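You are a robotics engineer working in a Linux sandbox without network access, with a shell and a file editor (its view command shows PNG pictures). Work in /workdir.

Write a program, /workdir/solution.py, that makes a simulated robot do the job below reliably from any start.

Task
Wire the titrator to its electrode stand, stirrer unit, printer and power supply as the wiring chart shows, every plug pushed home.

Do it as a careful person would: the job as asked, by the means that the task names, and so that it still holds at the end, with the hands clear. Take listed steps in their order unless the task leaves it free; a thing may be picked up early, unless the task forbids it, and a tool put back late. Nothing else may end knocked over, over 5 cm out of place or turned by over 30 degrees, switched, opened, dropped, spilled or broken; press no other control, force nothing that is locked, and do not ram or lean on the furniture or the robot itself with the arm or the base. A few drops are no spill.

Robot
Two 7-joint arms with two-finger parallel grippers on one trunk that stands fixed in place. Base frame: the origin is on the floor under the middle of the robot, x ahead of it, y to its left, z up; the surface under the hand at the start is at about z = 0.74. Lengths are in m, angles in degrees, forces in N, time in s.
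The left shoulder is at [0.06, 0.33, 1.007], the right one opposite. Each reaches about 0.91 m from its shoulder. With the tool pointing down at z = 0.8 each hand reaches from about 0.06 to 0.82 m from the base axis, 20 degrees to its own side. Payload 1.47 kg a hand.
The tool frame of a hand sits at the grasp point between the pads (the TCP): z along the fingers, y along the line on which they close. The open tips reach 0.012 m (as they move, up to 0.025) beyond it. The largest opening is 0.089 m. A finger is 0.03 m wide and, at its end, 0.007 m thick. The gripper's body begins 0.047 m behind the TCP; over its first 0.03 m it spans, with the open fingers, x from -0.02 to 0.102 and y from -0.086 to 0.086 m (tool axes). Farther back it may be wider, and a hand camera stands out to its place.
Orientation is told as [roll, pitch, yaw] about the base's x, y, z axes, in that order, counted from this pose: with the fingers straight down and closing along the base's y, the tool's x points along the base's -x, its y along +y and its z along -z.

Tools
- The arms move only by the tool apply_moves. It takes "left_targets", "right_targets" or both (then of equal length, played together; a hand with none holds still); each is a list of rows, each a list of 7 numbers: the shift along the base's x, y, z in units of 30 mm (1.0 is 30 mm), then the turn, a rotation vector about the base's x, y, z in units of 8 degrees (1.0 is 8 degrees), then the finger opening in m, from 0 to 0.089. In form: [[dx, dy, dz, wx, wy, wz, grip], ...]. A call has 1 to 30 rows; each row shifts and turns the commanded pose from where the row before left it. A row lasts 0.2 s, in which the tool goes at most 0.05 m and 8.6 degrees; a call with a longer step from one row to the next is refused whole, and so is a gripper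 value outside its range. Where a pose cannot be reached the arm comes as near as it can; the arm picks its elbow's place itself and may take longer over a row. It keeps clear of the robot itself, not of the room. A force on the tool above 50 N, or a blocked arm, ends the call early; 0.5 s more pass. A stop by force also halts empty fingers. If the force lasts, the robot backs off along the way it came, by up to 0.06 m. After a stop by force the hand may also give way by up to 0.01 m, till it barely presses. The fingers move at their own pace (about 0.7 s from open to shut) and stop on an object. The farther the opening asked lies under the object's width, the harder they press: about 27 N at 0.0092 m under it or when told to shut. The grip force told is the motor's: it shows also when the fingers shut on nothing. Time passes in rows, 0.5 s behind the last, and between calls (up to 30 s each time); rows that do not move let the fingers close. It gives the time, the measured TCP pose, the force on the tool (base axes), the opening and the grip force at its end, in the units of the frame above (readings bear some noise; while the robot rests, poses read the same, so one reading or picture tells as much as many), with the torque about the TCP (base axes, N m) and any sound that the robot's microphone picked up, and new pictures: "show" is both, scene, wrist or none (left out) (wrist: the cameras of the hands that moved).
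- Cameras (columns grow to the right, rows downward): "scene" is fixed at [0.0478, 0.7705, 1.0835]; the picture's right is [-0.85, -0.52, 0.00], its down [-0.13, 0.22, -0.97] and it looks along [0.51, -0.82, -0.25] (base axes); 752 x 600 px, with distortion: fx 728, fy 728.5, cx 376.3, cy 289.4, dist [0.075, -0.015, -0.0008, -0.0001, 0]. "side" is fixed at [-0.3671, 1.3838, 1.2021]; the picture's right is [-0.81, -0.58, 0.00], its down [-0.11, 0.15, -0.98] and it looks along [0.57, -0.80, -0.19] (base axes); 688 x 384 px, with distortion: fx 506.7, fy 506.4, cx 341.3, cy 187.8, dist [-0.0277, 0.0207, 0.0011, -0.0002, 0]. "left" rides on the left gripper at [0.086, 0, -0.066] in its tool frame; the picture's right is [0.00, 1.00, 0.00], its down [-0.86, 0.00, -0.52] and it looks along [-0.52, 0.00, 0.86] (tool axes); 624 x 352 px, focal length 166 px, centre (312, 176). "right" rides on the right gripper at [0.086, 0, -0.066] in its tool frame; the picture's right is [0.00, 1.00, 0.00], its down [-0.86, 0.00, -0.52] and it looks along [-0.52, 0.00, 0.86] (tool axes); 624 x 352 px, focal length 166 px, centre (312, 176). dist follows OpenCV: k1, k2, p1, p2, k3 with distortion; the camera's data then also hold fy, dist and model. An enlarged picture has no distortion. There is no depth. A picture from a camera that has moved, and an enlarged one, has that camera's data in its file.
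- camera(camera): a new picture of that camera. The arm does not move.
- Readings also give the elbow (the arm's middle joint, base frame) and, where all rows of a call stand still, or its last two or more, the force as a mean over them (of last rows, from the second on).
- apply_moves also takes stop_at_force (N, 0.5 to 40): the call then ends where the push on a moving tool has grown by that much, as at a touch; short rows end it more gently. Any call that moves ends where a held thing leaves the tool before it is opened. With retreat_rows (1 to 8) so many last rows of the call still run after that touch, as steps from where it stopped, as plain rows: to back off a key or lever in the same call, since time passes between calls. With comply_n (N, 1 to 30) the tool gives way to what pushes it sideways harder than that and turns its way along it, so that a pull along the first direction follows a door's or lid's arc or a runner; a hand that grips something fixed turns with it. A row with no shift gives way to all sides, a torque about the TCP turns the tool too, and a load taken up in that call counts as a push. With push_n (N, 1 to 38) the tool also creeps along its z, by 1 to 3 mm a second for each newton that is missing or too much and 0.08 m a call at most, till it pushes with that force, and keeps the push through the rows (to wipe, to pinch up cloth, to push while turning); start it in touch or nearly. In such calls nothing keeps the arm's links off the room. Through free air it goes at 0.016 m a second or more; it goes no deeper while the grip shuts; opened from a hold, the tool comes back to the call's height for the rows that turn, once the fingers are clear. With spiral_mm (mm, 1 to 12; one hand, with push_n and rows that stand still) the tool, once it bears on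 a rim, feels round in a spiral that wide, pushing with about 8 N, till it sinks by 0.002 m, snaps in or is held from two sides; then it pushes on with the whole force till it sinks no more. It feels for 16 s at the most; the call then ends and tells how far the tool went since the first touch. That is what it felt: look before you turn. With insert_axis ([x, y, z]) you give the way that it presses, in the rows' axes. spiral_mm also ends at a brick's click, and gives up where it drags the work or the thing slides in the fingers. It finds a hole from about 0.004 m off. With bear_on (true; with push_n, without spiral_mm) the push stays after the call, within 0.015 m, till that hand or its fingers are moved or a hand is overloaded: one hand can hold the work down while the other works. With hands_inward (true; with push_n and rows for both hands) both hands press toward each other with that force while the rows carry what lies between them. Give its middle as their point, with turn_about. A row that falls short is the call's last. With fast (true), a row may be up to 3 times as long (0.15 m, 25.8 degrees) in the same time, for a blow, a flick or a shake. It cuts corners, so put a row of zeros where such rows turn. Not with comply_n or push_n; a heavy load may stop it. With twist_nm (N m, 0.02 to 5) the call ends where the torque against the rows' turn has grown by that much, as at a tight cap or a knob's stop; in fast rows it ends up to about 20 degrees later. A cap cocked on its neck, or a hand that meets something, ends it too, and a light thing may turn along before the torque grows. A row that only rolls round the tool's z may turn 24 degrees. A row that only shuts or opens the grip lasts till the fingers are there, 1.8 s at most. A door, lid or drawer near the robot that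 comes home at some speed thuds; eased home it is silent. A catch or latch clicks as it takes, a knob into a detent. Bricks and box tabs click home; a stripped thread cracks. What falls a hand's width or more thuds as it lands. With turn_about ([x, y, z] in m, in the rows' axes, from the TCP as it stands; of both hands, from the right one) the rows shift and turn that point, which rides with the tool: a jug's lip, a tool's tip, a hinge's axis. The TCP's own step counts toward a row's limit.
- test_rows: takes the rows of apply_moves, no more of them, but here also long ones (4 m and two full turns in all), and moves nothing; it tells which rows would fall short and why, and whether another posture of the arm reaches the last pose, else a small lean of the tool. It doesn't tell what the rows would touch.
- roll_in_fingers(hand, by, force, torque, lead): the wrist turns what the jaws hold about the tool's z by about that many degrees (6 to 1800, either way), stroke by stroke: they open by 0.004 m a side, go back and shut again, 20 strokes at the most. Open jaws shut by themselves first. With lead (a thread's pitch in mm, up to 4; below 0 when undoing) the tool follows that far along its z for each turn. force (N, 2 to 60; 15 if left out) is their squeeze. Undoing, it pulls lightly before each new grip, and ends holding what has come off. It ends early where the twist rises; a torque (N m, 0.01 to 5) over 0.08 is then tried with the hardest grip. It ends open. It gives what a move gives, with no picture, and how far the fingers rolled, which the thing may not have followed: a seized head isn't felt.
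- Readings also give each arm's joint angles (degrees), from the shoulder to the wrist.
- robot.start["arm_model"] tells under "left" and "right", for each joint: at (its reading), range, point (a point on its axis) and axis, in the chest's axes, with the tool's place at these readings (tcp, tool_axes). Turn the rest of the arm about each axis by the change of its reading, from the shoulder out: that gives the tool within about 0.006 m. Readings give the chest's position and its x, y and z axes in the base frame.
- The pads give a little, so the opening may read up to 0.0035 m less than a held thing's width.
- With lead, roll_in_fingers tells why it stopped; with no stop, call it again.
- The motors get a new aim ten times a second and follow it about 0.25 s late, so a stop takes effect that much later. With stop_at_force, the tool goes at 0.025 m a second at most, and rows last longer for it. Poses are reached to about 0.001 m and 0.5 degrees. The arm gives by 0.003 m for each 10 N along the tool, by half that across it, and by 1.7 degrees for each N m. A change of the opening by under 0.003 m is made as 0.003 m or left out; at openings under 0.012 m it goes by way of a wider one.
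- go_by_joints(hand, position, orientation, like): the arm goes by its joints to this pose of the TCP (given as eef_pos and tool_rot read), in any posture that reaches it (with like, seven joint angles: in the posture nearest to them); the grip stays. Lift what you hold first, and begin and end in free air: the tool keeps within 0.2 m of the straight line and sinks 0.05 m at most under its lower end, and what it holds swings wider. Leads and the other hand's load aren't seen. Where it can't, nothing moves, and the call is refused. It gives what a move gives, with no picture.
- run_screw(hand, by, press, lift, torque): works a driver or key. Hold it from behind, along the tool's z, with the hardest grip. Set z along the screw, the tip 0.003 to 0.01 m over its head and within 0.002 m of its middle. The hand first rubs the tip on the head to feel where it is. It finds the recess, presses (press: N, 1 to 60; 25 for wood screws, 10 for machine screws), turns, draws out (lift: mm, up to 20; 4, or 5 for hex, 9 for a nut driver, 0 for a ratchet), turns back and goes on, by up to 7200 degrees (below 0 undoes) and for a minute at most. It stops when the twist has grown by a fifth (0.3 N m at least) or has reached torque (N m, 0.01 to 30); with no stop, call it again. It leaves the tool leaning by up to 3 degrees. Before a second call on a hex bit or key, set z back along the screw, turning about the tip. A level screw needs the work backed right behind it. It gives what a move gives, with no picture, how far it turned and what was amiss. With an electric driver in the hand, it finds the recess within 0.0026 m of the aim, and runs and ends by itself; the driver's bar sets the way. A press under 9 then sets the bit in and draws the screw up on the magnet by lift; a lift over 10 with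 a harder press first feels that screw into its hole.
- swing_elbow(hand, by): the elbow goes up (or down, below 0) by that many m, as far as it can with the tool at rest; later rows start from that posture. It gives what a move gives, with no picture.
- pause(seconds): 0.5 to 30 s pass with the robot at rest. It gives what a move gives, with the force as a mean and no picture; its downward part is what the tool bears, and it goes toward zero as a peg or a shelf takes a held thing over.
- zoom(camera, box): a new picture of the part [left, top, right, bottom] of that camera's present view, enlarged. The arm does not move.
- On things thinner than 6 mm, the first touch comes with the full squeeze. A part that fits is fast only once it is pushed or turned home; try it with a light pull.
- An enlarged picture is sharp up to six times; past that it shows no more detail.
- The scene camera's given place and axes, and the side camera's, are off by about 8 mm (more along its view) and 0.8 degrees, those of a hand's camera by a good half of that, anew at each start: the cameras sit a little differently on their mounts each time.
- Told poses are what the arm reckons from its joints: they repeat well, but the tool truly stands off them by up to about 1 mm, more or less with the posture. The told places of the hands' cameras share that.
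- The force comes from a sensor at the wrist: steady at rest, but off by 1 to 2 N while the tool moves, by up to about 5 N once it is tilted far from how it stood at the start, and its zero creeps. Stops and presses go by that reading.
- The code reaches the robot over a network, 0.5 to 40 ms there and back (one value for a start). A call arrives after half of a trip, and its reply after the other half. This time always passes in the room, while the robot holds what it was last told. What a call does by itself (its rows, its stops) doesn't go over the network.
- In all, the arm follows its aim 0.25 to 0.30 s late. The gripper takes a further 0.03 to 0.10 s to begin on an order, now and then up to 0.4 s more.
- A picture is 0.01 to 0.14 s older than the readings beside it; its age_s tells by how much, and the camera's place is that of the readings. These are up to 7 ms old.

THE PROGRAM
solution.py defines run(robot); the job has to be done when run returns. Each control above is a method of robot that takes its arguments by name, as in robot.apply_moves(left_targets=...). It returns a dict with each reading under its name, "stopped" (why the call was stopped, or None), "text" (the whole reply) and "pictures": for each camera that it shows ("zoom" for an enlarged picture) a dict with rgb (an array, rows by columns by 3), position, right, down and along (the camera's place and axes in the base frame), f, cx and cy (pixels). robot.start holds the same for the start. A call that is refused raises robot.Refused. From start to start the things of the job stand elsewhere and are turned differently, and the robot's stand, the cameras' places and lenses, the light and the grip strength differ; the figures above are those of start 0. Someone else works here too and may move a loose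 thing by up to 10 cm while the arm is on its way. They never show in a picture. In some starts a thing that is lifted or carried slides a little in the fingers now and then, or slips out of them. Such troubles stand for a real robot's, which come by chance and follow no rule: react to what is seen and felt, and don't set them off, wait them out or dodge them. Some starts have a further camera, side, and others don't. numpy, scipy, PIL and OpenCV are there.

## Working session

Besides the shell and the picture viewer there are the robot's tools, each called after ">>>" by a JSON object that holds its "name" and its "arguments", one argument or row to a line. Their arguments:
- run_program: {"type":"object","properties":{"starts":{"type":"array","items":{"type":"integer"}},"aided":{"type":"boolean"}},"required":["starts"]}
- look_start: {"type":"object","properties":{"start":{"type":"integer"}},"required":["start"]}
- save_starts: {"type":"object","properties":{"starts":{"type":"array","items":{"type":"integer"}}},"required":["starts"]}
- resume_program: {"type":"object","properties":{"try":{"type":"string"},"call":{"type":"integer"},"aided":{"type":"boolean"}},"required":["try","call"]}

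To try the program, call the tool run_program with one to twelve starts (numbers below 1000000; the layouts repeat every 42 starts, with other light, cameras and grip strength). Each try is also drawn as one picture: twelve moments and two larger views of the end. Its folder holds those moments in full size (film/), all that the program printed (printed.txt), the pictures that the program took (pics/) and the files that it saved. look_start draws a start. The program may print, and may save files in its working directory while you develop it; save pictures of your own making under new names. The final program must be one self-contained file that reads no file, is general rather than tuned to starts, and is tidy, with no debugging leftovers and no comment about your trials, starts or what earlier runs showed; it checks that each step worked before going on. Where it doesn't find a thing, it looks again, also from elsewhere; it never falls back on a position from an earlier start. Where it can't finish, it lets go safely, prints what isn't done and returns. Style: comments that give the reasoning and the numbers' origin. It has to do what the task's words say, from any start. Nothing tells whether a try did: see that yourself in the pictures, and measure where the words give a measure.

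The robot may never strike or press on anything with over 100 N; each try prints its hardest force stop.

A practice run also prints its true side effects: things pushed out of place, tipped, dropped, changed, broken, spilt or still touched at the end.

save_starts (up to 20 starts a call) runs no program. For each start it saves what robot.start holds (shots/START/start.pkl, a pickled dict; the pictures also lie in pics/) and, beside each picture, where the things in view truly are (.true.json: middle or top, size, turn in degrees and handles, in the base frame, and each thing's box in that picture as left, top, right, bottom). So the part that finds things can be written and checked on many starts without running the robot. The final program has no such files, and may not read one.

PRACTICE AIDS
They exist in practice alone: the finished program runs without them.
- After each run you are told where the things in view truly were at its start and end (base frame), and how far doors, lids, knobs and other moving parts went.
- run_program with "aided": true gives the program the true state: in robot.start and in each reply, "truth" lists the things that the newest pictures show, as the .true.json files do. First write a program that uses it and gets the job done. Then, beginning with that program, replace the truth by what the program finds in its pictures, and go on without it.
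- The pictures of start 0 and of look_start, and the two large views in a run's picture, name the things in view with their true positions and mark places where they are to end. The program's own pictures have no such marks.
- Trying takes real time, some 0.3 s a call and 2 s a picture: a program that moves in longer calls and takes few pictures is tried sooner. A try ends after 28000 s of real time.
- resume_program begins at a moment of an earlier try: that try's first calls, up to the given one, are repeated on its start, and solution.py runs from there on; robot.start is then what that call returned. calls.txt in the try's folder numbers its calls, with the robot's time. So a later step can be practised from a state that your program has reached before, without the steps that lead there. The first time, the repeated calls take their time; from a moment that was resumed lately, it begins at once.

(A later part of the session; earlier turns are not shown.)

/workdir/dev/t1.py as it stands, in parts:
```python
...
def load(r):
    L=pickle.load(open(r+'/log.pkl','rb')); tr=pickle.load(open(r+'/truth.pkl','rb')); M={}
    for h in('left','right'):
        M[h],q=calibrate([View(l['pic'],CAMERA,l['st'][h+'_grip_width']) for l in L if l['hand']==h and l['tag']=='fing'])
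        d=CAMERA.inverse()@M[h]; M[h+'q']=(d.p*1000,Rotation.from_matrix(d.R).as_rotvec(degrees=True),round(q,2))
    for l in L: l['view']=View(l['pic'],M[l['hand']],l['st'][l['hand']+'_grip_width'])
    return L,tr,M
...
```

```bash
cd /workdir && cat dev/p1_vision.py
```

```text
"""Wire the titrator to its electrode stand, stirrer unit, printer and power supply."""
from collections import namedtuple

import cv2
import numpy as np
from scipy.ndimage import gaussian_filter1d
from scipy.spatial.transform import Rotation

MM = 0.001
UP = np.array([0.0, 0.0, 1.0])
BENCH = 0.74

# ---------------------------------------------------------------- the equipment
# Sizes are in mm, measured in enlarged pictures of the things themselves.

# The wiring chart: each lead's unit, and its port on the titrator.
CHART = {
    "red": ("electrode stand", "PH"),
    "yellow": ("stirrer unit", "STIRRER"),
    "blue": ("printer", "PRINTER"),
    "black": ("power supply", "POWER"),
}

# A port has the colour of the plugs that fit it, and its name printed above it
# (letters so wide and high). A unit's name is printed below its ports.
Port = namedtuple("Port", "name fits letters")
Unit = namedtuple("Unit", "width height letters ports")
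UNITS = {
    "electrode stand": Unit(90, 70, (67, 5), [Port("SIGNAL", "red", (28, 5.4))]),
    "stirrer unit": Unit(110, 78, (85, 8.3), [Port("CONTROL", "yellow", (30, 4.4))]),
    "titrator": Unit(240, 100, (82, 10.5), [
        Port("PH", "red", (13.5, 6.7)), Port("TEMP", "red", (28.5, 6.7)),
        Port("STIRRER", "yellow", (31, 4.4)), Port("PC", "blue", (14, 6.7)),
        Port("PRINTER", "blue", (31.5, 4.6)), Port("POWER", "black", (31, 5.5))]),
    "printer": Unit(110, 95, (71, 11), [Port("DATA", "blue", (26, 6.9))]),
    "power supply": Unit(90, 78, (68, 6.1), [Port("OUTPUT", "black", (29, 4.8))]),
}
UNIT_DEPTH = 140
PORT_HEIGHT = 46
PORT_PITCH = 36.7

# A plug's metal tip: its length, then its half width and half height or its
# radius; the same for its hole, which is some 0.5 mm wider all round.
Tip = namedtuple("Tip", "length section hole")
TIPS = {
    "red": Tip(14, (1.75,), (2.1,)),
    "yellow": Tip(13, (5.85, 4.0), (6.37, 4.42)),
    "blue": Tip(9, (6.0, 2.25), (6.5, 2.76)),
    "black": Tip(10, (2.75,), (3.16,)),
}
BODY = np.array([14.0, 8.0, 6.5])  # half length, width and height of any plug's body
BODY_ROUNDING = 1.5
SLEEVE = (12.0, 3.9, 2.8)  # behind the body: length, radius at the body and at the cord


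# ---------------------------------------------------------------- geometry

class Pose:
    """A frame: its origin p and its axes, the columns of R."""

    def __init__(self, p=(0, 0, 0), R=np.eye(3)):
        self.p, self.R = np.array(p, float), np.array(R, float)

    def __call__(self, points):
        return np.asarray(points, float) @ self.R.T + self.p

    def __matmul__(self, other):
        return Pose(self(other.p), self.R @ other.R)

    def inverse(self):
        return Pose(-self.R.T @ self.p, self.R.T)

    def moved(self, shift=(0, 0, 0), turn=(0, 0, 0)):
        """Shifted (m) and turned (rotation vector, degrees) in its own axes."""
        return self @ Pose(shift, rotation(turn))

    def raised(self, by):
        return Pose(self.p + by * UP, self.R)

    @property
    def heading(self):
        return np.degrees(np.arctan2(self.R[1, 0], self.R[0, 0]))


def rotation(vector):
    return cv2.Rodrigues(np.radians(np.array(vector, float)))[0]


def level(position, heading):
    return Pose(position, rotation([0, 0, heading]))


def length(vectors):
    return np.linalg.norm(vectors, axis=-1)


# The tool's axes when it points straight down. A "hand" pose is the tool's pose
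# with these taken out: x ahead, y to the left, z up, as for plugs and faces.
TOOL_DOWN = Pose(R=np.diag([-1.0, 1.0, -1.0]))
# The camera on the hand (axes: right, down, along), from the robot's description.
CAMERA = TOOL_DOWN @ Pose([0.0864, 0, -0.066], [[0, -0.856, -0.517], [1, 0, 0], [0, -0.517, 0.856]])
PICTURE = np.array([624, 352])
FOCAL = 166.2


# ---------------------------------------------------------------- pictures

class View:
    """A hand camera's picture. `mount` is the camera's true pose on the hand."""

    def __init__(self, picture, mount, opening):
        axes = np.array([picture[k] for k in ("right", "down", "along")], float).T
        told = Pose(picture["position"], Rotation.from_matrix(axes).as_matrix())
        self.hand = told @ CAMERA.inverse()
        self.camera = self.hand @ mount
        self.opening = opening
        self.f = picture["f"]
        self.centre = np.array([picture["cx"], picture["cy"]]) - 0.5  # pixel middles
        self.rgb = np.asarray(picture["rgb"], np.float32)
        self.grey = cv2.cvtColor(self.rgb, cv2.COLOR_RGB2GRAY)

    def project(self, points):
        q = (points - self.camera.p) @ self.camera.R
        return self.centre + self.f * q[..., :2] / np.maximum(q[..., 2:], MM)

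    def on_plane(self, pixels, height):
        """Where the pixels' rays meet the level plane at that height."""
        q = (np.asarray(pixels, float) - self.centre) / self.f
        rays = np.concatenate([q, np.ones_like(q[..., :1])], -1) @ self.camera.R.T
        return self.camera.p + rays * (height - self.camera.p[2]) / np.minimum(rays[..., 2:], -1e-3)

    def pixels_per_mm(self, point):
        return self.f * MM / max((point - self.camera.p) @ self.camera.R[:, 2], 0.02)

    def covered_by(self, *clouds):
        """The mask of the convex things that have these corner points."""
        mask = np.zeros(self.grey.shape, np.uint8)
        for cloud in clouds:
            if np.all((cloud - self.camera.p) @ self.camera.R[:, 2] > 0.005):
                cv2.fillConvexPoly(mask, cv2.convexHull(self.project(cloud).round().astype(np.int32)), 1)
        return mask

    def own_hand(self):
        """The mask of the fingers, their links and the gripper's body."""
        w = self.opening / MM / 2
        tip = -13.5 if w > 30 else -26
        boxes = [box_corners((-40, 20), (-90, 90), (47, 60))]
        for side in (-1, 1):
            boxes.append(box_corners((-16, 17), side * np.array([w - 2, w + 8]), (tip, tip + 45)))
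            boxes.append(box_corners((-10, 17), side * np.array([w, w + 14.5]), (tip + 7, tip + 45)))
            boxes.append(np.vstack([box_corners((-19, 19), side * np.array([w + 1, w + 22]), (tip + 36, tip + 50)),
                                    box_corners((-19, 19), side * np.array([10, 70]), (55, 60))]))
        return self.covered_by(*map(self.hand, boxes))


def box_corners(xs, ys, zs):
    return np.array([[x, y, z] for x in xs for y in ys for z in zs]) * MM


def sample(image, pixels, outside=None):
    pixels = np.asarray(pixels, np.float32)
    border = cv2.BORDER_REPLICATE if outside is None else cv2.BORDER_CONSTANT
    return cv2.remap(image, pixels[..., 0], pixels[..., 1], cv2.INTER_LINEAR,
                     borderMode=border, borderValue=outside or 0)


def normals_of(tangents):
    """Unit normals, outward for an outline that runs counter-clockwise in pixel numbers."""
    return np.stack([tangents[:, 1], -tangents[:, 0]], 1) / np.maximum(length(tangents), 1e-9)[:, None]


def find_edges(image, pixels, normals, reach, kind):
    """Looks `reach` pixels along each normal for the strongest edge of a kind.

    The kinds are "rise" (brighter along the normal), "step" (either way) and
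    "line" (thin and dark). Gives the edges' offsets and their contrasts.
    """
    steps = np.arange(-np.ceil(reach) - 4, np.ceil(reach) + 4.1, 0.5)
    across = pixels[:, None] + steps[:, None] * normals[:, None]
    tangents = normals[:, None, ::-1] * [1, -1]
    profile = np.mean([sample(image, across + k * tangents) for k in range(-2, 3)], 0)
    # The factors turn a Gaussian derivative (sigma of 1 pixel) into about the contrast.
    if kind == "line":
        # A step curves the profile as well, but leaves its two sides unequal.
        uneven = np.abs(np.roll(profile, 5, 1) - np.roll(profile, -5, 1))
        response = 12 * gaussian_filter1d(profile, 2, order=2) - 0.6 * uneven
    else:
        response = 6 * gaussian_filter1d(profile, 2, order=1)
        response = np.abs(response) if kind == "step" else response
    best = response[:, 8:-8].argmax(1) + 8
    before, peak, after = (response[np.arange(len(best)), best + k] for k in (-1, 0, 1))
    offsets = steps[best] + 0.25 * (before - after) / np.minimum(before - 2 * peak + after, -1e-6)
    inside = np.all((pixels > 4) & (pixels < np.array(image.shape[::-1]) - 5), 1)
    return offsets, np.where(inside & (peak >= before) & (peak >= after), peak, 0)


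# Model points with their places and normals in the picture, how far off the
# picture's edge lies along the normal, and whether there is one.
Edges = namedtuple("Edges", "points pixels normals offsets found")


def match_edges(image, points, pixels, normals, reach, kind, least):
    if len(points) == 0:
        return Edges(points, pixels, normals, np.zeros(0), np.zeros(0, bool))
    offsets, contrast = find_edges(image, pixels, normals, reach, kind)
    return Edges(points, pixels, normals, np.where(contrast > least, offsets, 0), contrast > least)


def joined(parts):
    return Edges(*(np.concatenate(column) for column in zip(*parts)))


def fit_edges(project, match, spread, reaches, start=None):
    """Fits a model's parameters to a picture's edges, looking ever less far for them.

    project(x, points) gives pixels, match(x, reach) gives Edges; `spread` is how
    far each parameter is expected to be off zero. Gives the parameters and the
    share of the model's points that have an edge within a pixel of them.
    """
    spread = np.array(spread, float)
    x = np.zeros(len(spread)) if start is None else np.array(start, float)
    for reach in reaches:
        edges = match(x, reach)
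        if edges.found.sum() < 6:
            return x, 0.0
        points, pixels, normals, offsets = (column[edges.found] for column in edges[:4])
        target = pixels + normals * offsets[:, None]

        def misfit(y):
            return ((project(y, points) - target) * normals).sum(1)

        here = misfit(x)
        slopes = np.stack([(misfit(x + 0.01 * step) - here) / 0.01 for step in np.diag(spread)], 1)
        for scale in np.geomspace(max(reach / 2, 0.6), 0.6, 6):
            # Neighbouring points share their errors, so each counts as good to 1 pixel.
            error = misfit(x)
            weighted = slopes.T / (1 + (error / scale) ** 2)
            x = x - spread * np.linalg.solve(weighted @ slopes + np.eye(len(x)), weighted @ error + x / spread)
    return x, np.sum(np.abs(misfit(x)) < 1) / len(edges.found)


def along_lines(lines):
    """Points (m) on lines given as (from, to, number of points) in mm, and their directions."""
    points = np.vstack([np.linspace(a, b, n) for a, b, n in lines]) * MM
    directions = np.vstack([np.tile(np.subtract(b, a) / length(np.subtract(b, a)), (n, 1)) for a, b, n in lines])
    return points, directions


def projected(view, pose, points, directions):
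    pixels = view.project(pose(points))
    return pixels, normals_of(view.project(pose(points + 0.1 * MM * directions)) - pixels)


# ---------------------------------------------------------------- the camera's mount

def finger_outline(opening):
    """The straight pieces of the fingers' outline as the camera sees it, in the hand's frame.

    They hold for the widest opening and for one of 30 mm. The figures were
    fitted to pictures whose cameras were calibrated on the units' faces.
    """
    wide = opening > 0.06
    w, z = (opening / MM / 2 - 1.1, -11.7) if wide else (opening / MM / 2, -23.9)
    lines = [((-13.8, w + 6.2, z + 13), (-13.8, w + 6.2, z + 6), 6),  # back of the finger
             ((-13.2, w + 5.3, z + 1.8), (-13.2, w + 2.8, z + 1.8), 4),  # its end
             ((-9, w - 0.44, z + 1.3), (9, w - 0.44, z + 1.3), 10),  # lower edge of the pad
             ((15.6, w - 0.44, z + 7), (15.6, w - 0.44, z + 25), 12)]  # its far edge
    if not wide:
        lines += [((-8, w + 10.8, z + 8.9), (-8, w + 8, z + 8.9), 4),  # the rib outside
                  ((-6.2, w + 12.87, z + 22), (-6.2, w + 12.87, z + 13), 6)]
    points, directions = along_lines(lines)
    return np.vstack([points, points * [1, -1, 1]]), np.vstack([-directions, directions * [1, -1, 1]])


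def calibrate(views):
    """The camera's true pose on the hand, from pictures of the fingers, and how well it fits."""
    outlines = [finger_outline(view.opening) for view in views]
    # The camera may sit 10 mm and more off its told place: try all shifts first.
    shifts = np.stack(np.meshgrid(*[np.arange(-24, 25, 1.5) * MM] * 3), -1).reshape(-1, 3)
    score = 0
    for view, (points, directions) in zip(views, outlines):
        normals = projected(view, view.hand, points, directions)[1] * 1.2 * view.pixels_per_mm(view.hand.p)
        pixels = view.project(view.hand(points) - (shifts @ view.camera.R.T)[:, None])
        image = cv2.GaussianBlur(np.log(view.grey + 10), (0, 0), 1.5)
        for part in (1,):
            score = score + np.concatenate([
                np.clip(sample(image, p + normals) - sample(image, p - normals), -0.6, 0.6).mean(1)
                for p in np.array_split(pixels, 2)])

    def seen_from(x, view):
        return view.camera @ CAMERA.moved(x[:3], x[3:]).inverse()

    def project(x, tagged):
        return np.vstack([view.project(seen_from(x, view)(tagged[tagged[:, 3] == i, :3]))
                          for i, view in enumerate(views)])

    def match(x, reach):
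        return joined([
            match_edges(view.grey, np.c_[points, np.full(len(points), i)],
                        *projected(view, seen_from(x, view), points, directions), reach, "rise", 12)
            for i, (view, (points, directions)) in enumerate(zip(views, outlines))])

    x, quality = fit_edges(project, match, [6 * MM] * 3 + [0.5] * 3, (8, 5, 3, 2),
                           start=[*shifts[score.argmax()], 0, 0, 0])
    return CAMERA.moved(x[:3], x[3:]), quality


# ---------------------------------------------------------------- the units' faces
# A face's pose lies in the middle of its row of ports, with x into the unit.

def port_offsets(name):
    """How far left of the face's middle each port lies (mm)."""
    count = len(UNITS[name].ports)
    return ((count - 1) / 2 - np.arange(count)) * PORT_PITCH


def port_pose(name, face, index):
    return face.moved([0, port_offsets(name)[index] * MM, 0])


def label_frame(name):
    """The thin frame printed round the ports: half width, lower and upper side (mm)."""
    return (0.45 * UNITS[name].width - 2.8, *((-12.83, 19.9) if name == "titrator" else (-13.87, 17.98)))


FACE_CELL = 1.25  # mm in a pixel of a face's drawing
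FACE_ROWS = np.arange(24, -35, -FACE_CELL)  # its rows' heights above the ports


def face_drawing(name):
    """The ink on a face: its lettering and holes, as seen from the front."""
    unit, fine = UNITS[name], 8
    scale = fine / FACE_CELL
    ink = np.zeros((len(FACE_ROWS) * fine, int((unit.width - 14) / FACE_CELL) * fine), np.float32)

    def patch(left, up, width, height):
        column = round(ink.shape[1] / 2 - (left + width / 2) * scale)
        row = round((FACE_ROWS[0] - up - height / 2) * scale + fine / 2)
        return ink[row:row + round(height * scale), column:column + round(width * scale)]

    def write(text, left, up, size):
        sheet = np.zeros((80, 50 * len(text)), np.uint8)
        cv2.putText(sheet, text, (10, 65), cv2.FONT_HERSHEY_SIMPLEX, 2, 1, 8)
        x, y, w, h = cv2.boundingRect(sheet)
        place = patch(left, up, *size)
        place[:] = 0.8 * cv2.resize(sheet[y:y + h, x:x + w].astype(np.float32), place.shape[::-1],
                                    interpolation=cv2.INTER_AREA)

    write(name.upper(), 0, -23.3, unit.letters)
    for port, left in zip(unit.ports, port_offsets(name)):
        write(port.name, left, label_frame(name)[2] - 5.2, port.letters)
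        hole = TIPS[port.fits].hole
        place = patch(left, 0, 2 * hole[0], 2 * hole[-1])
        rows, columns = np.ogrid[-1:1:place.shape[0] * 1j, -1:1:place.shape[1] * 1j]
        place[:] = 1 if len(hole) == 2 else rows ** 2 + columns ** 2 <= 1
    ink = cv2.resize(ink, None, fx=1 / fine, fy=1 / fine, interpolation=cv2.INTER_AREA)
    return cv2.GaussianBlur(ink, (0, 0), 1.0)


DRAWINGS = {name: face_drawing(name) for name in UNITS}


def search_faces(view, names, around, depth, width, turn):
    """Slides the faces' drawings over upright planes near the pose `around`.

    The planes lie up to `depth` before and behind it and are turned by up to
    `turn` degrees; a face may lie `width` to either side. Gives for each name
    the best correlation and its pose.
    """
    blur = max(0.6 * FACE_CELL * view.pixels_per_mm(around.p), 0.3)
    size = 2 * int(8 * view.pixels_per_mm(around.p)) + 3  # wider than any hole is high
    paper = cv2.morphologyEx(cv2.GaussianBlur(view.grey, (0, 0), 1), cv2.MORPH_CLOSE, np.ones((size, size)))
    ink = (1 - view.grey / np.maximum(paper, 20)) * (1 - view.own_hand())
    ink = cv2.GaussianBlur(ink.astype(np.float32), (0, 0), blur)
    half = width / MM + max(UNITS[name].width for name in names) / 2
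    lefts = np.arange(half, -half, -FACE_CELL)
    intrinsic = np.array([[view.f, 0, view.centre[0]], [0, view.f, view.centre[1]], [0, 0, 1]])
    cells = np.array([[0, 0, 0], [-FACE_CELL, 0, half], [0, -FACE_CELL, FACE_ROWS[0]]]) * MM
    best = {name: (0.0, around) for name in names}
    for heading in np.arange(-turn, turn + 0.1, 3):
        span = depth + width * np.sin(np.radians(abs(heading)))
        for ahead in np.arange(-span, span + MM, 3 * MM):
            plane = around.moved(turn=[0, 0, heading]).moved([ahead, 0, 0])
            seen = view.camera.inverse() @ plane
            if (plane.p - view.camera.p) @ plane.R[:, 0] < 0.06:
                continue
            homography = intrinsic @ (seen.R @ cells + np.outer(seen.p, [0, 0, 1]))
            strip = cv2.warpPerspective(ink, homography, (len(lefts), len(FACE_ROWS)),
                                        flags=cv2.INTER_LINEAR | cv2.WARP_INVERSE_MAP)
            # A faint stripe keeps plain surfaces from correlating by their grain.
            strip[:, ::2] += 0.05
            for name in names:
                scores = cv2.matchTemplate(strip, DRAWINGS[name], cv2.TM_CCOEFF_NORMED)[0]
                k = scores.argmax()
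                if scores[k] > best[name][0]:
                    left = half - (k + (DRAWINGS[name].shape[1] - 1) / 2) * FACE_CELL
                    best[name] = (float(scores[k]), plane.moved([0, left * MM, 0]))
    return best


def rectangle(middle, half, low, high, spacing):
    """The four sides of a rectangle on a face, short of the corners, as lines."""
    corners = np.array([[0, middle - half, low], [0, middle + half, low],
                        [0, middle + half, high], [0, middle - half, high]])
    return [(a + 0.12 * (b - a), b + 0.12 * (a - b), int(length(b - a) / spacing) + 2)
            for a, b in zip(corners, np.roll(corners, -1, 0))]


def hole_outlines(name):
    lines = []
    for port, left in zip(UNITS[name].ports, port_offsets(name)):
        hole = TIPS[port.fits].hole
        if len(hole) == 2:
            lines += rectangle(left, hole[0], -hole[1], hole[1], 3)
            continue
        for angle in np.arange(12) * np.pi / 6:
            rim = np.array([0, left + hole[0] * np.cos(angle), hole[0] * np.sin(angle)])
            lines.append((rim, rim + [0, -np.sin(angle), np.cos(angle)], 1))
    return along_lines(lines)


def fit_face(view, name, guess, off_mm, hidden=()):
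    """Refines a face's pose on its printed frame and its holes; gives it and the fit's quality.

    The guess may be `off_mm` wrong; `hidden` lists the corner points of things in the way.
    """
    frame = along_lines(rectangle(0, *label_frame(name), 2.5))
    holes = hole_outlines(name)
    blocked = view.own_hand() | view.covered_by(*hidden)
    blocked = cv2.dilate(blocked, np.ones((5, 5))).astype(np.float32)
    blocked[[0, -1]] = blocked[:, [0, -1]] = 1
    image = np.log(view.grey + 10)
    upright = level([*guess.p[:2], BENCH + PORT_HEIGHT * MM], guess.heading)

    def project(x, points):
        return view.project(upright.moved(x[:3], x[3:])(points))

    def match(x, reach):
        parts = []
        for (points, directions), kind, least in ((frame, "line", 0.025), (holes, "rise", 0.25)):
            pixels, normals = projected(view, upright.moved(x[:3], x[3:]), points, directions)
            free = sample(blocked, pixels[None])[0] < 0.1
            parts.append(match_edges(image, points[free], pixels[free], normals[free], reach, kind, least))
        return joined(parts)

    # The unit stands level on the bench: only the arm's own errors tilt or lift it.
    spread = [0.01, 0.01, 1.5 * MM, 0.25, 0.25, 5]
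    reaches = np.geomspace(max(off_mm * view.pixels_per_mm(guess.p), 2), 2, 4)
    x, quality = fit_edges(project, match, spread, reaches, start=[0, 0, guess.p[2] - upright.p[2], 0, 0, 0])
    return upright.moved(x[:3], x[3:]), quality


# ---------------------------------------------------------------- the plugs
# A plug's pose lies in the middle of its body, with x toward the tip.

def ring(x, radius):
    angles = np.arange(24) * np.pi / 12
    return np.c_[np.full(24, x), radius * np.cos(angles), radius * np.sin(angles)] * MM


def plug_parts(colour):
    """Points whose convex hulls are a plug's body, sleeve and tip."""
    ball = np.vstack([ring(np.sin(a), np.cos(a)) for a in np.radians(np.arange(-90, 91, 30))])
    inner = BODY - BODY_ROUNDING
    body = BODY_ROUNDING * ball + np.where(ball < 0, -inner, inner) * MM
    body = np.vstack([body * signs for signs in ([1, 1, 1], [-1, -1, -1])])
    sleeve = np.vstack([ring(-BODY[0], SLEEVE[1]), ring(-BODY[0] - SLEEVE[0], SLEEVE[2])])
    tip = TIPS[colour]
    end = BODY[0] + tip.length
    if len(tip.section) == 2:
        metal = box_corners((BODY[0], end), tip.section[0] * np.array([-1, 1]), tip.section[1] * np.array([-1, 1]))
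    else:
        radius = tip.section[0]
        metal = np.vstack([ring(BODY[0], radius), ring(end - 0.7 * radius, radius), ring(end, 0.5 * radius)])
    return body, sleeve, metal


PARTS = {colour: plug_parts(colour) for colour in CHART}


def paint(view, colour):
    """An image that is dark on a lead of that colour and about even on all that is grey."""
    r, g, b = np.moveaxis(view.rgb, 2, 0)
    if colour == "black":
        return 60 * np.log(view.rgb.max(2) + 10)
    return {"red": (g + b) / 2 - r, "yellow": b - (r + g) / 2, "blue": (r + g) / 2 - b}[colour]


def colour_masks(view):
    """For each lead's colour, how surely each pixel has it (0 to 1)."""
    rgb = cv2.GaussianBlur(view.rgb, (0, 0), 0.6)
    free = view.own_hand() == 0
    # Bench and housings are grey and fill most of any picture: they give the colour cast.
    grey = np.median(rgb[free][::7], 0) + 1
    r, g, b = np.moveaxis(rgb * grey.mean() / grey, 2, 0)
    bright = np.maximum(np.maximum(r, g), b)
    size = 2 * int(view.pixels_per_mm(view.on_plane(view.centre, BENCH)) * 22) + 1
    around = cv2.morphologyEx(cv2.GaussianBlur(view.grey, (0, 0), 2), cv2.MORPH_CLOSE, np.ones((size, size)))

    def ramp(value, low, high):
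        return np.clip((value - low) / (high - low), 0, 1)

    masks = {"red": ramp((r - np.maximum(g, b)) / (bright + 10), 0.25, 0.4),
             "yellow": ramp((np.minimum(r, g) - b) / (bright + 10), 0.2, 0.35),
             "blue": ramp((b - np.maximum(r, g)) / (bright + 10), 0.12, 0.27)}
    masks["black"] = ramp(bright / (around + 1), 0.72, 0.52) * (1 - ramp(sum(masks.values()), 0, 0.5))
    return {colour: (mask * free).astype(np.float32) for colour, mask in masks.items()}


def outline_of(view, pose, cloud, spacing):
    """Evenly spaced points on a convex part's outline: in the plug's frame, as pixels, their normals."""
    pixels = view.project(pose(cloud))
    order = cv2.convexHull(pixels.astype(np.float32), returnPoints=False)[:, 0]
    order = np.append(order, order[0])
    way = np.concatenate([[0], np.cumsum(length(np.diff(pixels[order], axis=0)))])
    at = np.linspace(0, way[-1], int(np.clip(way[-1] / spacing, 12, 200)), endpoint=False)

    def between(values, at):
        return np.stack([np.interp(at % way[-1], way, column) for column in values[order].T], 1)

    points = between(cloud, at)
    return points, view.project(pose(points)), normals_of(between(pixels, at + 1) - between(pixels, at - 1))


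def fit_plug(view, colour, place, spread, off_mm, start=None, with_tip=False):
    """Fits the pose place(x) of a plug to its outline; gives x and the fit's quality."""
    image, metal_image = paint(view, colour), np.log(view.grey + 10)
    body, sleeve, metal = PARTS[colour]
    # A black plug has no outline against the black fingers.
    fingers = view.own_hand() * (colour == "black")

    def project(x, points):
        return view.project(place(x)(points))

    def match(x, reach):
        pose = place(x)
        from_behind = pose.inverse()(view.camera.p)[0] < BODY[0] * MM
        cord = np.vstack([ring(-BODY[0] - SLEEVE[0] + 0.5, SLEEVE[2] - 0.7), ring(-BODY[0] - SLEEVE[0] - 8, 4)])
        plan = [(body, [sleeve] if from_behind else [sleeve, metal], image, "rise", 12),
                (sleeve, [body, cord], image, "rise", 12)]
        if with_tip:
            plan.append((metal, [body], metal_image, "step", 0.1))
        parts = []
        for cloud, others, source, kind, least in plan:
            points, pixels, normals = outline_of(view, pose, cloud, 4)
            blocked = cv2.dilate(view.covered_by(*map(pose, others)), np.ones((5, 5))) | fingers
            free = sample(blocked.astype(np.float32), pixels[None])[0] < 0.5
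            parts.append(match_edges(source, points[free], pixels[free], normals[free],
                                     min(reach, 3) if cloud is metal else reach, kind, least))
        return joined(parts)

    scale = view.pixels_per_mm(place(np.zeros(len(spread))).p)
    return fit_edges(project, match, spread, np.geomspace(max(off_mm * scale, 2), 2, 5), start)


# A plug seen on the bench. `score` is how well its shape matched; `crossed` is the
# share of its body that another lead hides.
Lying = namedtuple("Lying", "colour pose score crossed")


def bench_map(view, image, corner, shape):
    """The image as seen from above, at the height of a lying plug's axis, a pixel a mm."""
    xs, ys = np.meshgrid(np.arange(shape[0]), np.arange(shape[1]), indexing="ij")
    points = np.stack([corner[0] + xs * MM, corner[1] + ys * MM, np.full(shape, BENCH + BODY[2] * MM)], -1)
    return sample(image, view.project(points), outside=0)


def match_plug(view, colour, masks, near):
    """Tries all headings of a plug that lies within 10 mm of `near`; gives the best."""
    half, slack = 50, 10
    size = 2 * (half + slack) + 1
    own = bench_map(view, masks[colour], near[:2] - (half + slack) * MM, (size, size))
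    other = bench_map(view, sum(m for c, m in masks.items() if c != colour and c != "black"),
                      near[:2] - (half + slack) * MM, (size, size))
    best = (-1, None)
    for heading in range(0, 360, 10):
        pose = level(near, heading)
        shapes = np.zeros((3, 2 * half + 1, 2 * half + 1), np.uint8)
        cord = np.vstack([ring(-BODY[0] - SLEEVE[0], 3), ring(-BODY[0] - SLEEVE[0] - 8, 6)])
        for shape, cloud in zip(shapes, (*PARTS[colour][:2], cord)):
            flat = (view.on_plane(view.project(pose(cloud)), near[2]) - near)[:, 1::-1] / MM + half
            cv2.fillConvexPoly(shape, cv2.convexHull((flat * 8).round().astype(np.int32)), 1, shift=3)
        body, sleeve = shapes[0], shapes[1] & ~shapes[0]
        rim = cv2.dilate(body | sleeve, cv2.getStructuringElement(cv2.MORPH_ELLIPSE, (9, 9))) & ~shapes.max(0)
        kernel = 0.75 * body / body.sum() + 0.25 * sleeve / max(sleeve.sum(), 1) - rim / rim.sum()
        # Where another lead lies, the picture says nothing for or against.
        scores = cv2.matchTemplate(own + 0.5 * np.clip(other, 0, 1 - own), kernel.astype(np.float32), cv2.TM_CCORR)
        k = np.unravel_index(scores.argmax(), scores.shape)
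        if scores[k] > best[0]:
            best = (float(scores[k]), level(near + np.array([k[0] - slack, k[1] - slack, 0]) * MM, heading))
    return best


def find_plugs(view, colour, masks, corner, shape, allowed):
    """The plugs of a colour that lie in a patch of the bench, as (score, pose), best first."""
    flat = bench_map(view, masks[colour], corner, shape)
    # A cord is 4 mm thick and a plug at least 13: only plugs have points 4.5 mm inside.
    depth = cv2.distanceTransform((flat > 0.5).astype(np.uint8), cv2.DIST_L2, 5)
    depth = cv2.GaussianBlur(np.where(depth > 25, 0, depth), (0, 0), 2)
    peaks = np.argwhere((depth == cv2.dilate(depth, np.ones((13, 13)))) & (depth > 3.5))
    peaks = sorted(peaks, key=lambda k: abs(depth[tuple(k)] - 8))
    places = [np.array([*(corner + k * MM), BENCH + BODY[2] * MM]) for k in peaks]
    tried = [match_plug(view, colour, masks, p) for p in [p for p in places if allowed(p)][:12]]
    found = []
    for score, pose in sorted(tried, key=lambda t: -t[0]):
        if all(length(pose.p - other.p) > 0.015 for _, other in found):
            found.append((score, pose))
    return found
```

```bash
cd /workdir && cat dev/t1.py; cat dev/lib.py; cat dev/e3.py; cat show.py; cat mont.py
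```

```text
import sys,glob,pickle,time; sys.path.insert(0,'dev'); sys.path.insert(0,'.')
from p1_vision import *
np.set_printoptions(precision=2,suppress=True,linewidth=200)
FULL={'sti':'stirrer unit','pri':'printer','tit':'titrator'}
def load(r):
    L=pickle.load(open(r+'/log.pkl','rb')); tr=pickle.load(open(r+'/truth.pkl','rb')); M={}
    for h in('left','right'):
        M[h],q=calibrate([View(l['pic'],CAMERA,l['st'][h+'_grip_width']) for l in L if l['hand']==h and l['tag']=='fing'])
        d=CAMERA.inverse()@M[h]; M[h+'q']=(d.p*1000,Rotation.from_matrix(d.R).as_rotvec(degrees=True),round(q,2))
    for l in L: l['view']=View(l['pic'],M[l['hand']],l['st'][l['hand']+'_grip_width'])
    return L,tr,M
def tface(t): return level([*t['centre'][:2],BENCH+.046],t['yaw']+90).moved([-.07,0,0])
if __name__=='__main__':
  for r in sorted(glob.glob('runs/007*')):
    L,tr,M=load(r); print(r,M['leftq'],M['rightq'])
    for l in L:
        v=l['view']
        if l['tag']=='A2':
            t0=time.time(); c=v.on_plane([312,176],0.786); c[0]=0.57
            res=search_faces(v,list(UNITS),level(c,0),0.16,0.25,21); out=[]
            for n,(s,p) in res.items():
                if n in tr:
                    e=tface(tr[n]).inverse()@p; out.append('%s %.2f %s'%(n[:3],s,'(%.0f %.0f %.0f)'%(e.p[0]*1e3,e.p[1]*1e3,e.heading) if length(e.p)<.02 else 'X'))
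                else: out.append('%s %.2f ?'%(n[:3],s))
            print('  ',' | '.join(out),'%.1fs'%(time.time()-t0))
        if l['tag'] in FULL:
            n=FULL[l['tag']]; T=tface(tr[n]); p,q=fit_face(v,n,T.moved([.002,-.002,0],[0,0,2]),3.5); e=T.inverse()@p; print('     fit',n[:3],e.p*1000,round(e.heading,1),round(q,2),end='')
            if l is L[-1] or l is L[11]: print()
import numpy as np, pickle, cv2
from scipy.spatial.transform import Rotation as Rot
np.set_printoptions(precision=4,suppress=True,linewidth=200)
R0=np.diag([-1.,1,-1])
def Rof(rpy): return Rot.from_euler('xyz',rpy,degrees=True).as_matrix()@R0
def rpy_of(R): return Rot.from_matrix(R@R0).as_euler('xyz',degrees=True)
class Dev:
    def __init__(s,robot):
        s.r=robot; s.st=robot.start; s.grip={h:s.st[h+'_grip_width'] for h in('left','right')}; s.log=[]; s.n=0; s.quiet=False; s.truth={}; s.note(s.st)
    def pos(s,h): return np.array(s.st[h+'_eef_pos'])
    def rot(s,h): return Rof(s.st[h+'_tool_rot'])
    def rep(s,h,tag=''):
        st=s.st
        extra=[l for l in st['text'].split('\n') if not l.startswith(('left_','right_','chest','time','left joints','right joints','stopped'))]
        if s.quiet and not extra and not st['stopped']: return
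        print(s.n,tag,h,st[h+'_eef_pos'],st[h+'_tool_rot'],'F',st[h+'_force'],'T',st[h+'_ft_torque'],'w',st[h+'_grip_width'],st[h+'_gripper_force'],(st['stopped'] or '')[:90],extra)
    def call(s,h,rows,tag='',**kw):
        s.st=s.r.apply_moves(**{h+'_targets':[list(map(float,r)) for r in rows]},**kw); s.n+=1; s.rep(h,tag); s.keep(s.st,h,tag); return s.st
    def note(s,r):
        for t in r.get('truth') or []:
            if 'plug' in t['name']:
                l=[o for o in s.truth.get(t['name'],[]) if np.linalg.norm(np.array(o['centre'])-t['centre'])>0.015]; s.truth[t['name']]=(l+[t])[-2:]
            else: s.truth[t['name']]=t
    def keep(s,r,h,tag):
        s.note(r)
        for c,p in r.get('pictures',{}).items():
            s.log.append(dict(n=s.n,tag=tag,cam=c,hand=h,pic=p,truth=r.get('truth'),st={k:v for k,v in s.st.items() if k not in('pictures','arm_model')}))
    def go(s,h,p,rpy=None,grip=None,step=0.04,tag='',**kw):
        if grip is not None: s.grip[h]=grip
        Ra=s.rot(h); Rb=Ra if rpy is None else (Rof(rpy) if np.ndim(rpy)==1 else rpy)
        d=np.array(p)-s.pos(h); w=Rot.from_matrix(Rb@Ra.T).as_rotvec(degrees=True)
        n=int(max(np.linalg.norm(d)/step,np.linalg.norm(w)/8))+1
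        return s.call(h,[list(d/n/0.03)+list(w/n/8)+[s.grip[h]]]*n,tag,**kw)
    def by(s,h,d,step=0.04,tag='',**kw):
        d=np.array(d,float); n=int(np.linalg.norm(d)/step)+1
        return s.call(h,[list(d/n/0.03)+[0,0,0,s.grip[h]]]*n,tag,**kw)
    def setgrip(s,h,g,tag='',**kw):
        s.grip[h]=g; return s.call(h,[[0]*6+[g]],tag,**kw)
    def zoom(s,cam,box,tag=''):
        r=s.r.zoom(camera=cam,box=[int(b) for b in box]); s.n+=1; s.keep(r,cam,tag); return r['pictures']['zoom']
    def zoom_at(s,cam,P,z,tag=''):
        if cam in('left','right'):
            R=s.rot(cam); c=s.pos(cam)+R@[0.086,0,-0.066]
            A=np.array([[0,1,0],[-.857,0,-.516],[-.516,0,.857]])@R.T; f,cx,cy,W,H=166.2,312,176,624,352
        else:
            p=s.scene; c=p['position']; A=np.array([p['right'],p['down'],p['along']]); f,cx,cy=p['f'],p['cx'],p['cy']; H,W=p['rgb'].shape[:2]
        q=A@(np.array(P)-c); u,v=cx+f*q[0]/q[2],cy+f*q[1]/q[2]
        w,h=W/z,H/z; u=np.clip(u,w/2,W-w/2); v=np.clip(v,h/2,H-h/2)
        return s.zoom(cam,[round(u-w/2),round(v-h/2),round(u+w/2),round(v+h/2)],tag)
    def cam(s,c,tag=''):
        r=s.r.camera(camera=c); s.n+=1; s.keep(r,c,tag)
        if c=='scene': s.scene=r['pictures'][c]
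        return r
    def save(s,name='log.pkl'): pickle.dump(s.log,open(name,'wb')); pickle.dump(s.truth,open('truth.pkl','wb'))
def ax(a): return np.array([np.cos(np.radians(a)),np.sin(np.radians(a)),0])
def run(robot):
    d=Dev(robot); d.scene=robot.start['pictures']['scene']; d.quiet=True
    for h,sg,units,cols in (('left',1,('stirrer unit','titrator'),('yellow','red')),('right',-1,('printer','titrator'),('blue','black'))):
        o='right' if h=='left' else 'left'
        d.go(o,[0.36,-sg*0.45,1.05],[0,0,0])
        d.go(h,[0.38,sg*0.17,0.92],[0,-35,0],show='wrist',tag='A')
        d.zoom(h,[156,70,468,246],'A2')
        d.zoom(h,[312,70,624,246] if sg>0 else [0,70,312,246],'A2')
        xm=np.mean([t['centre'][0] for k,v in d.truth.items() if 'plug' in k for t in v])
        d.go(h,[xm+0.02,sg*0.2,0.93],[0,0,0],show='wrist',tag='B')
        d.go(h,[xm-0.08,sg*0.2,0.80],[0,0,0])
        d.zoom(h,[187,180,437,321],'fing')
        d.setgrip(h,0.03)
        d.zoom(h,[208,180,416,297],'fing')
        for c in cols:
            t=d.truth[c+' plug'][0]; a=t['yaw']+90; p=np.array(t['centre'])
            d.go(h,p-0.005*ax(a)+[0,0,0.05],[0,0,a])
            d.zoom_at(h,p,4,c)
        d.grip[h]=0.089
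        for u in units:
            if u not in d.truth: print('no',u); continue
            t=d.truth[u]; P=np.array(t['centre'])-0.07*ax(t['yaw']+90); P[2]=0.786
            for off,rpy in (([-0.07,0,0.04],[0,0,0]),([-0.05,0.04*sg,0.03],[0,-30,-30*sg])):
                d.go(h,P+off,rpy)
                d.zoom_at(h,P,3.2 if u!='titrator' else 1.8,u[:3])
        d.by(h,[-0.08,0,0.12])
    d.save()
import sys,glob,pickle
from mont import *
run=sorted(glob.glob('runs/*'))[-1] if sys.argv[1]=='-' else 'runs/'+sys.argv[1]
L=pickle.load(open(run+'/log.pkl','rb'))
idx=eval(sys.argv[2]) if len(sys.argv)>2 else range(len(L))
sc=float(sys.argv[3]) if len(sys.argv)>3 else 1
ims=[]
for i in idx:
    im=L[i]['pic']['rgb'][...,::-1].copy()
    if im.shape[0]>352: im=cv2.resize(im,None,fx=352/im.shape[0],fy=352/im.shape[0],interpolation=cv2.INTER_AREA)
    ims.append(im)
montage(ims,int(3/sc),'v/m1.png',sc,labels=['%d %s'%(i,L[i]['tag']) for i in idx])
import cv2, numpy as np, sys
def montage(paths, cols, out, scale=1.0, crop=None, labels=None):
    ims=[]
    for i,p in enumerate(paths):
        im=cv2.imread(p) if isinstance(p,str) else p
        if im is None: im=np.zeros((100,100,3),np.uint8)
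        if crop: im=im[crop[1]:crop[3],crop[0]:crop[2]]
        im=cv2.resize(im,None,fx=scale,fy=scale,interpolation=cv2.INTER_AREA if scale<1 else cv2.INTER_CUBIC)
        lab=labels[i] if labels else (p[-28:] if isinstance(p,str) else str(i))
        cv2.putText(im,str(lab),(4,16),0,0.5,(0,255,255),1)
        ims.append(im)
    h=max(i.shape[0] for i in ims); w=max(i.shape[1] for i in ims)
    rows=(len(ims)+cols-1)//cols
    M=np.zeros((rows*h,cols*w,3),np.uint8)
    for k,im in enumerate(ims):
        M[k//cols*h:k//cols*h+im.shape[0],k%cols*w:k%cols*w+im.shape[1]]=im
    cv2.imwrite(out,M)
```

```bash
cd /workdir && python3 show.py 007_start9 "range(12)" 1 && python3 -c "
import pickle
L=pickle.load(open('runs/007_start9/log.pkl','rb'))
print([(i,l['tag'],l['hand']) for i,l in enumerate(L)])
tr=pickle.load(open('runs/007_start9/truth.pkl','rb'))
for k,v in tr.items(): print(k,v)
"
```

```text
[(0, 'A', 'left'), (1, 'A2', 'left'), (2, 'A2', 'left'), (3, 'B', 'left'), (4, 'fing', 'left'), (5, 'fing', 'left'), (6, 'yellow', 'left'), (7, 'red', 'left'), (8, 'sti', 'left'), (9, 'sti', 'left'), (10, 'tit', 'left'), (11, 'tit', 'left'), (12, 'A', 'right'), (13, 'A2', 'right'), (14, 'A2', 'right'), (15, 'B', 'right'), (16, 'fing', 'right'), (17, 'fing', 'right'), (18, 'blue', 'right'), (19, 'black', 'right'), (20, 'pri', 'right'), (21, 'pri', 'right'), (22, 'tit', 'right'), (23, 'tit', 'right')]
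red lead {'name': 'red lead', 'centre': [0.34, 0.138, 0.743], 'corners': [[0.28, 0.193, 0.742], [0.33, 0.053, 0.742], [0.43, 0.135, 0.746], [0.411, 0.187, 0.748]], 'top_z': 0.748}
red plug [{'name': 'red plug', 'centre': [0.436, 0.194, 0.747], 'size': [0.016, 0.013, 0.054], 'yaw': -76.0, 'tilt': 88, 'foot_top_z': [0.74, 0.754]}, {'name': 'red plug', 'centre': [0.454, 0.141, 0.746], 'size': [0.016, 0.013, 0.054], 'yaw': -75.0, 'tilt': 90, 'foot_top_z': [0.74, 0.753]}]
yellow lead {'name': 'yellow lead', 'centre': [0.366, 0.276, 0.742], 'corners': [[0.298, 0.318, 0.742], [0.371, 0.194, 0.742], [0.452, 0.296, 0.746], [0.423, 0.342, 0.746]], 'top_z': 0.746}
yellow plug [{'name': 'yellow plug', 'centre': [0.444, 0.355, 0.746], 'size': [0.016, 0.013, 0.053], 'yaw': -59.0, 'tilt': 90, 'foot_top_z': [0.74, 0.753]}, {'name': 'yellow plug', 'centre': [0.474, 0.308, 0.746], 'size': [0.016, 0.013, 0.053], 'yaw': -62.0, 'tilt': 90, 'foot_top_z': [0.74, 0.753]}]
blue lead {'name': 'blue lead', 'centre': [0.373, -0.127, 0.742], 'corners': [[0.301, -0.166, 0.742], [0.427, -0.197, 0.746], [0.457, -0.15, 0.746], [0.388, -0.047, 0.742]], 'top_z': 0.746}
blue plug [{'name': 'blue plug', 'centre': [0.476, -0.163, 0.746], 'size': [0.016, 0.013, 0.049], 'yaw': -123.0, 'tilt': 90, 'foot_top_z': [0.74, 0.753]}, {'name': 'blue plug', 'centre': [0.446, -0.209, 0.746], 'size': [0.016, 0.013, 0.049], 'yaw': -123.0, 'tilt': 90, 'foot_top_z': [0.74, 0.753]}]
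black lead {'name': 'black lead', 'centre': [0.368, -0.082, 0.744], 'corners': [[0.324, -0.02, 0.742], [0.336, -0.16, 0.744], [0.404, -0.145, 0.742], [0.449, -0.036, 0.746]], 'top_z': 0.748}
black plug [{'name': 'black plug', 'centre': [0.471, -0.032, 0.746], 'size': [0.016, 0.013, 0.05], 'yaw': -81.0, 'tilt': 90, 'foot_top_z': [0.74, 0.753]}, {'name': 'black plug', 'centre': [0.474, -0.087, 0.747], 'size': [0.016, 0.013, 0.05], 'yaw': -84.0, 'tilt': 88, 'foot_top_z': [0.74, 0.754]}]
printer {'name': 'printer', 'centre': [0.638, -0.105, 0.787], 'size': [0.11, 0.14, 0.095], 'yaw': -90.0, 'tilt': 0, 'foot_top_z': [0.74, 0.835]}
titrator {'name': 'titrator', 'centre': [0.613, 0.099, 0.821], 'size': [0.24, 0.14, 0.162], 'yaw': -95.0, 'tilt': 0, 'foot_top_z': [0.74, 0.902]}
power supply {'name': 'power supply', 'centre': [0.638, -0.23, 0.779], 'size': [0.09, 0.14, 0.078], 'yaw': -90.0, 'tilt': 0, 'foot_top_z': [0.74, 0.818]}
stirrer unit {'name': 'stirrer unit', 'centre': [0.638, 0.305, 0.779], 'size': [0.11, 0.14, 0.078], 'yaw': -90.0, 'tilt': 0, 'foot_top_z': [0.74, 0.818]}
electrode stand {'name': 'electrode stand', 'centre': [0.63, 0.429, 0.85], 'size': [0.09, 0.14, 0.22], 'yaw': -91.0, 'tilt': 0, 'foot_top_z': [0.74, 0.96]}
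wiring chart {'name': 'wiring chart', 'centre': [0.868, 0.172, 0.918], 'size': [0.42, 0.193, 0.355], 'yaw': -90.0, 'tilt': 0, 'foot_top_z': [0.74, 1.095]}
```

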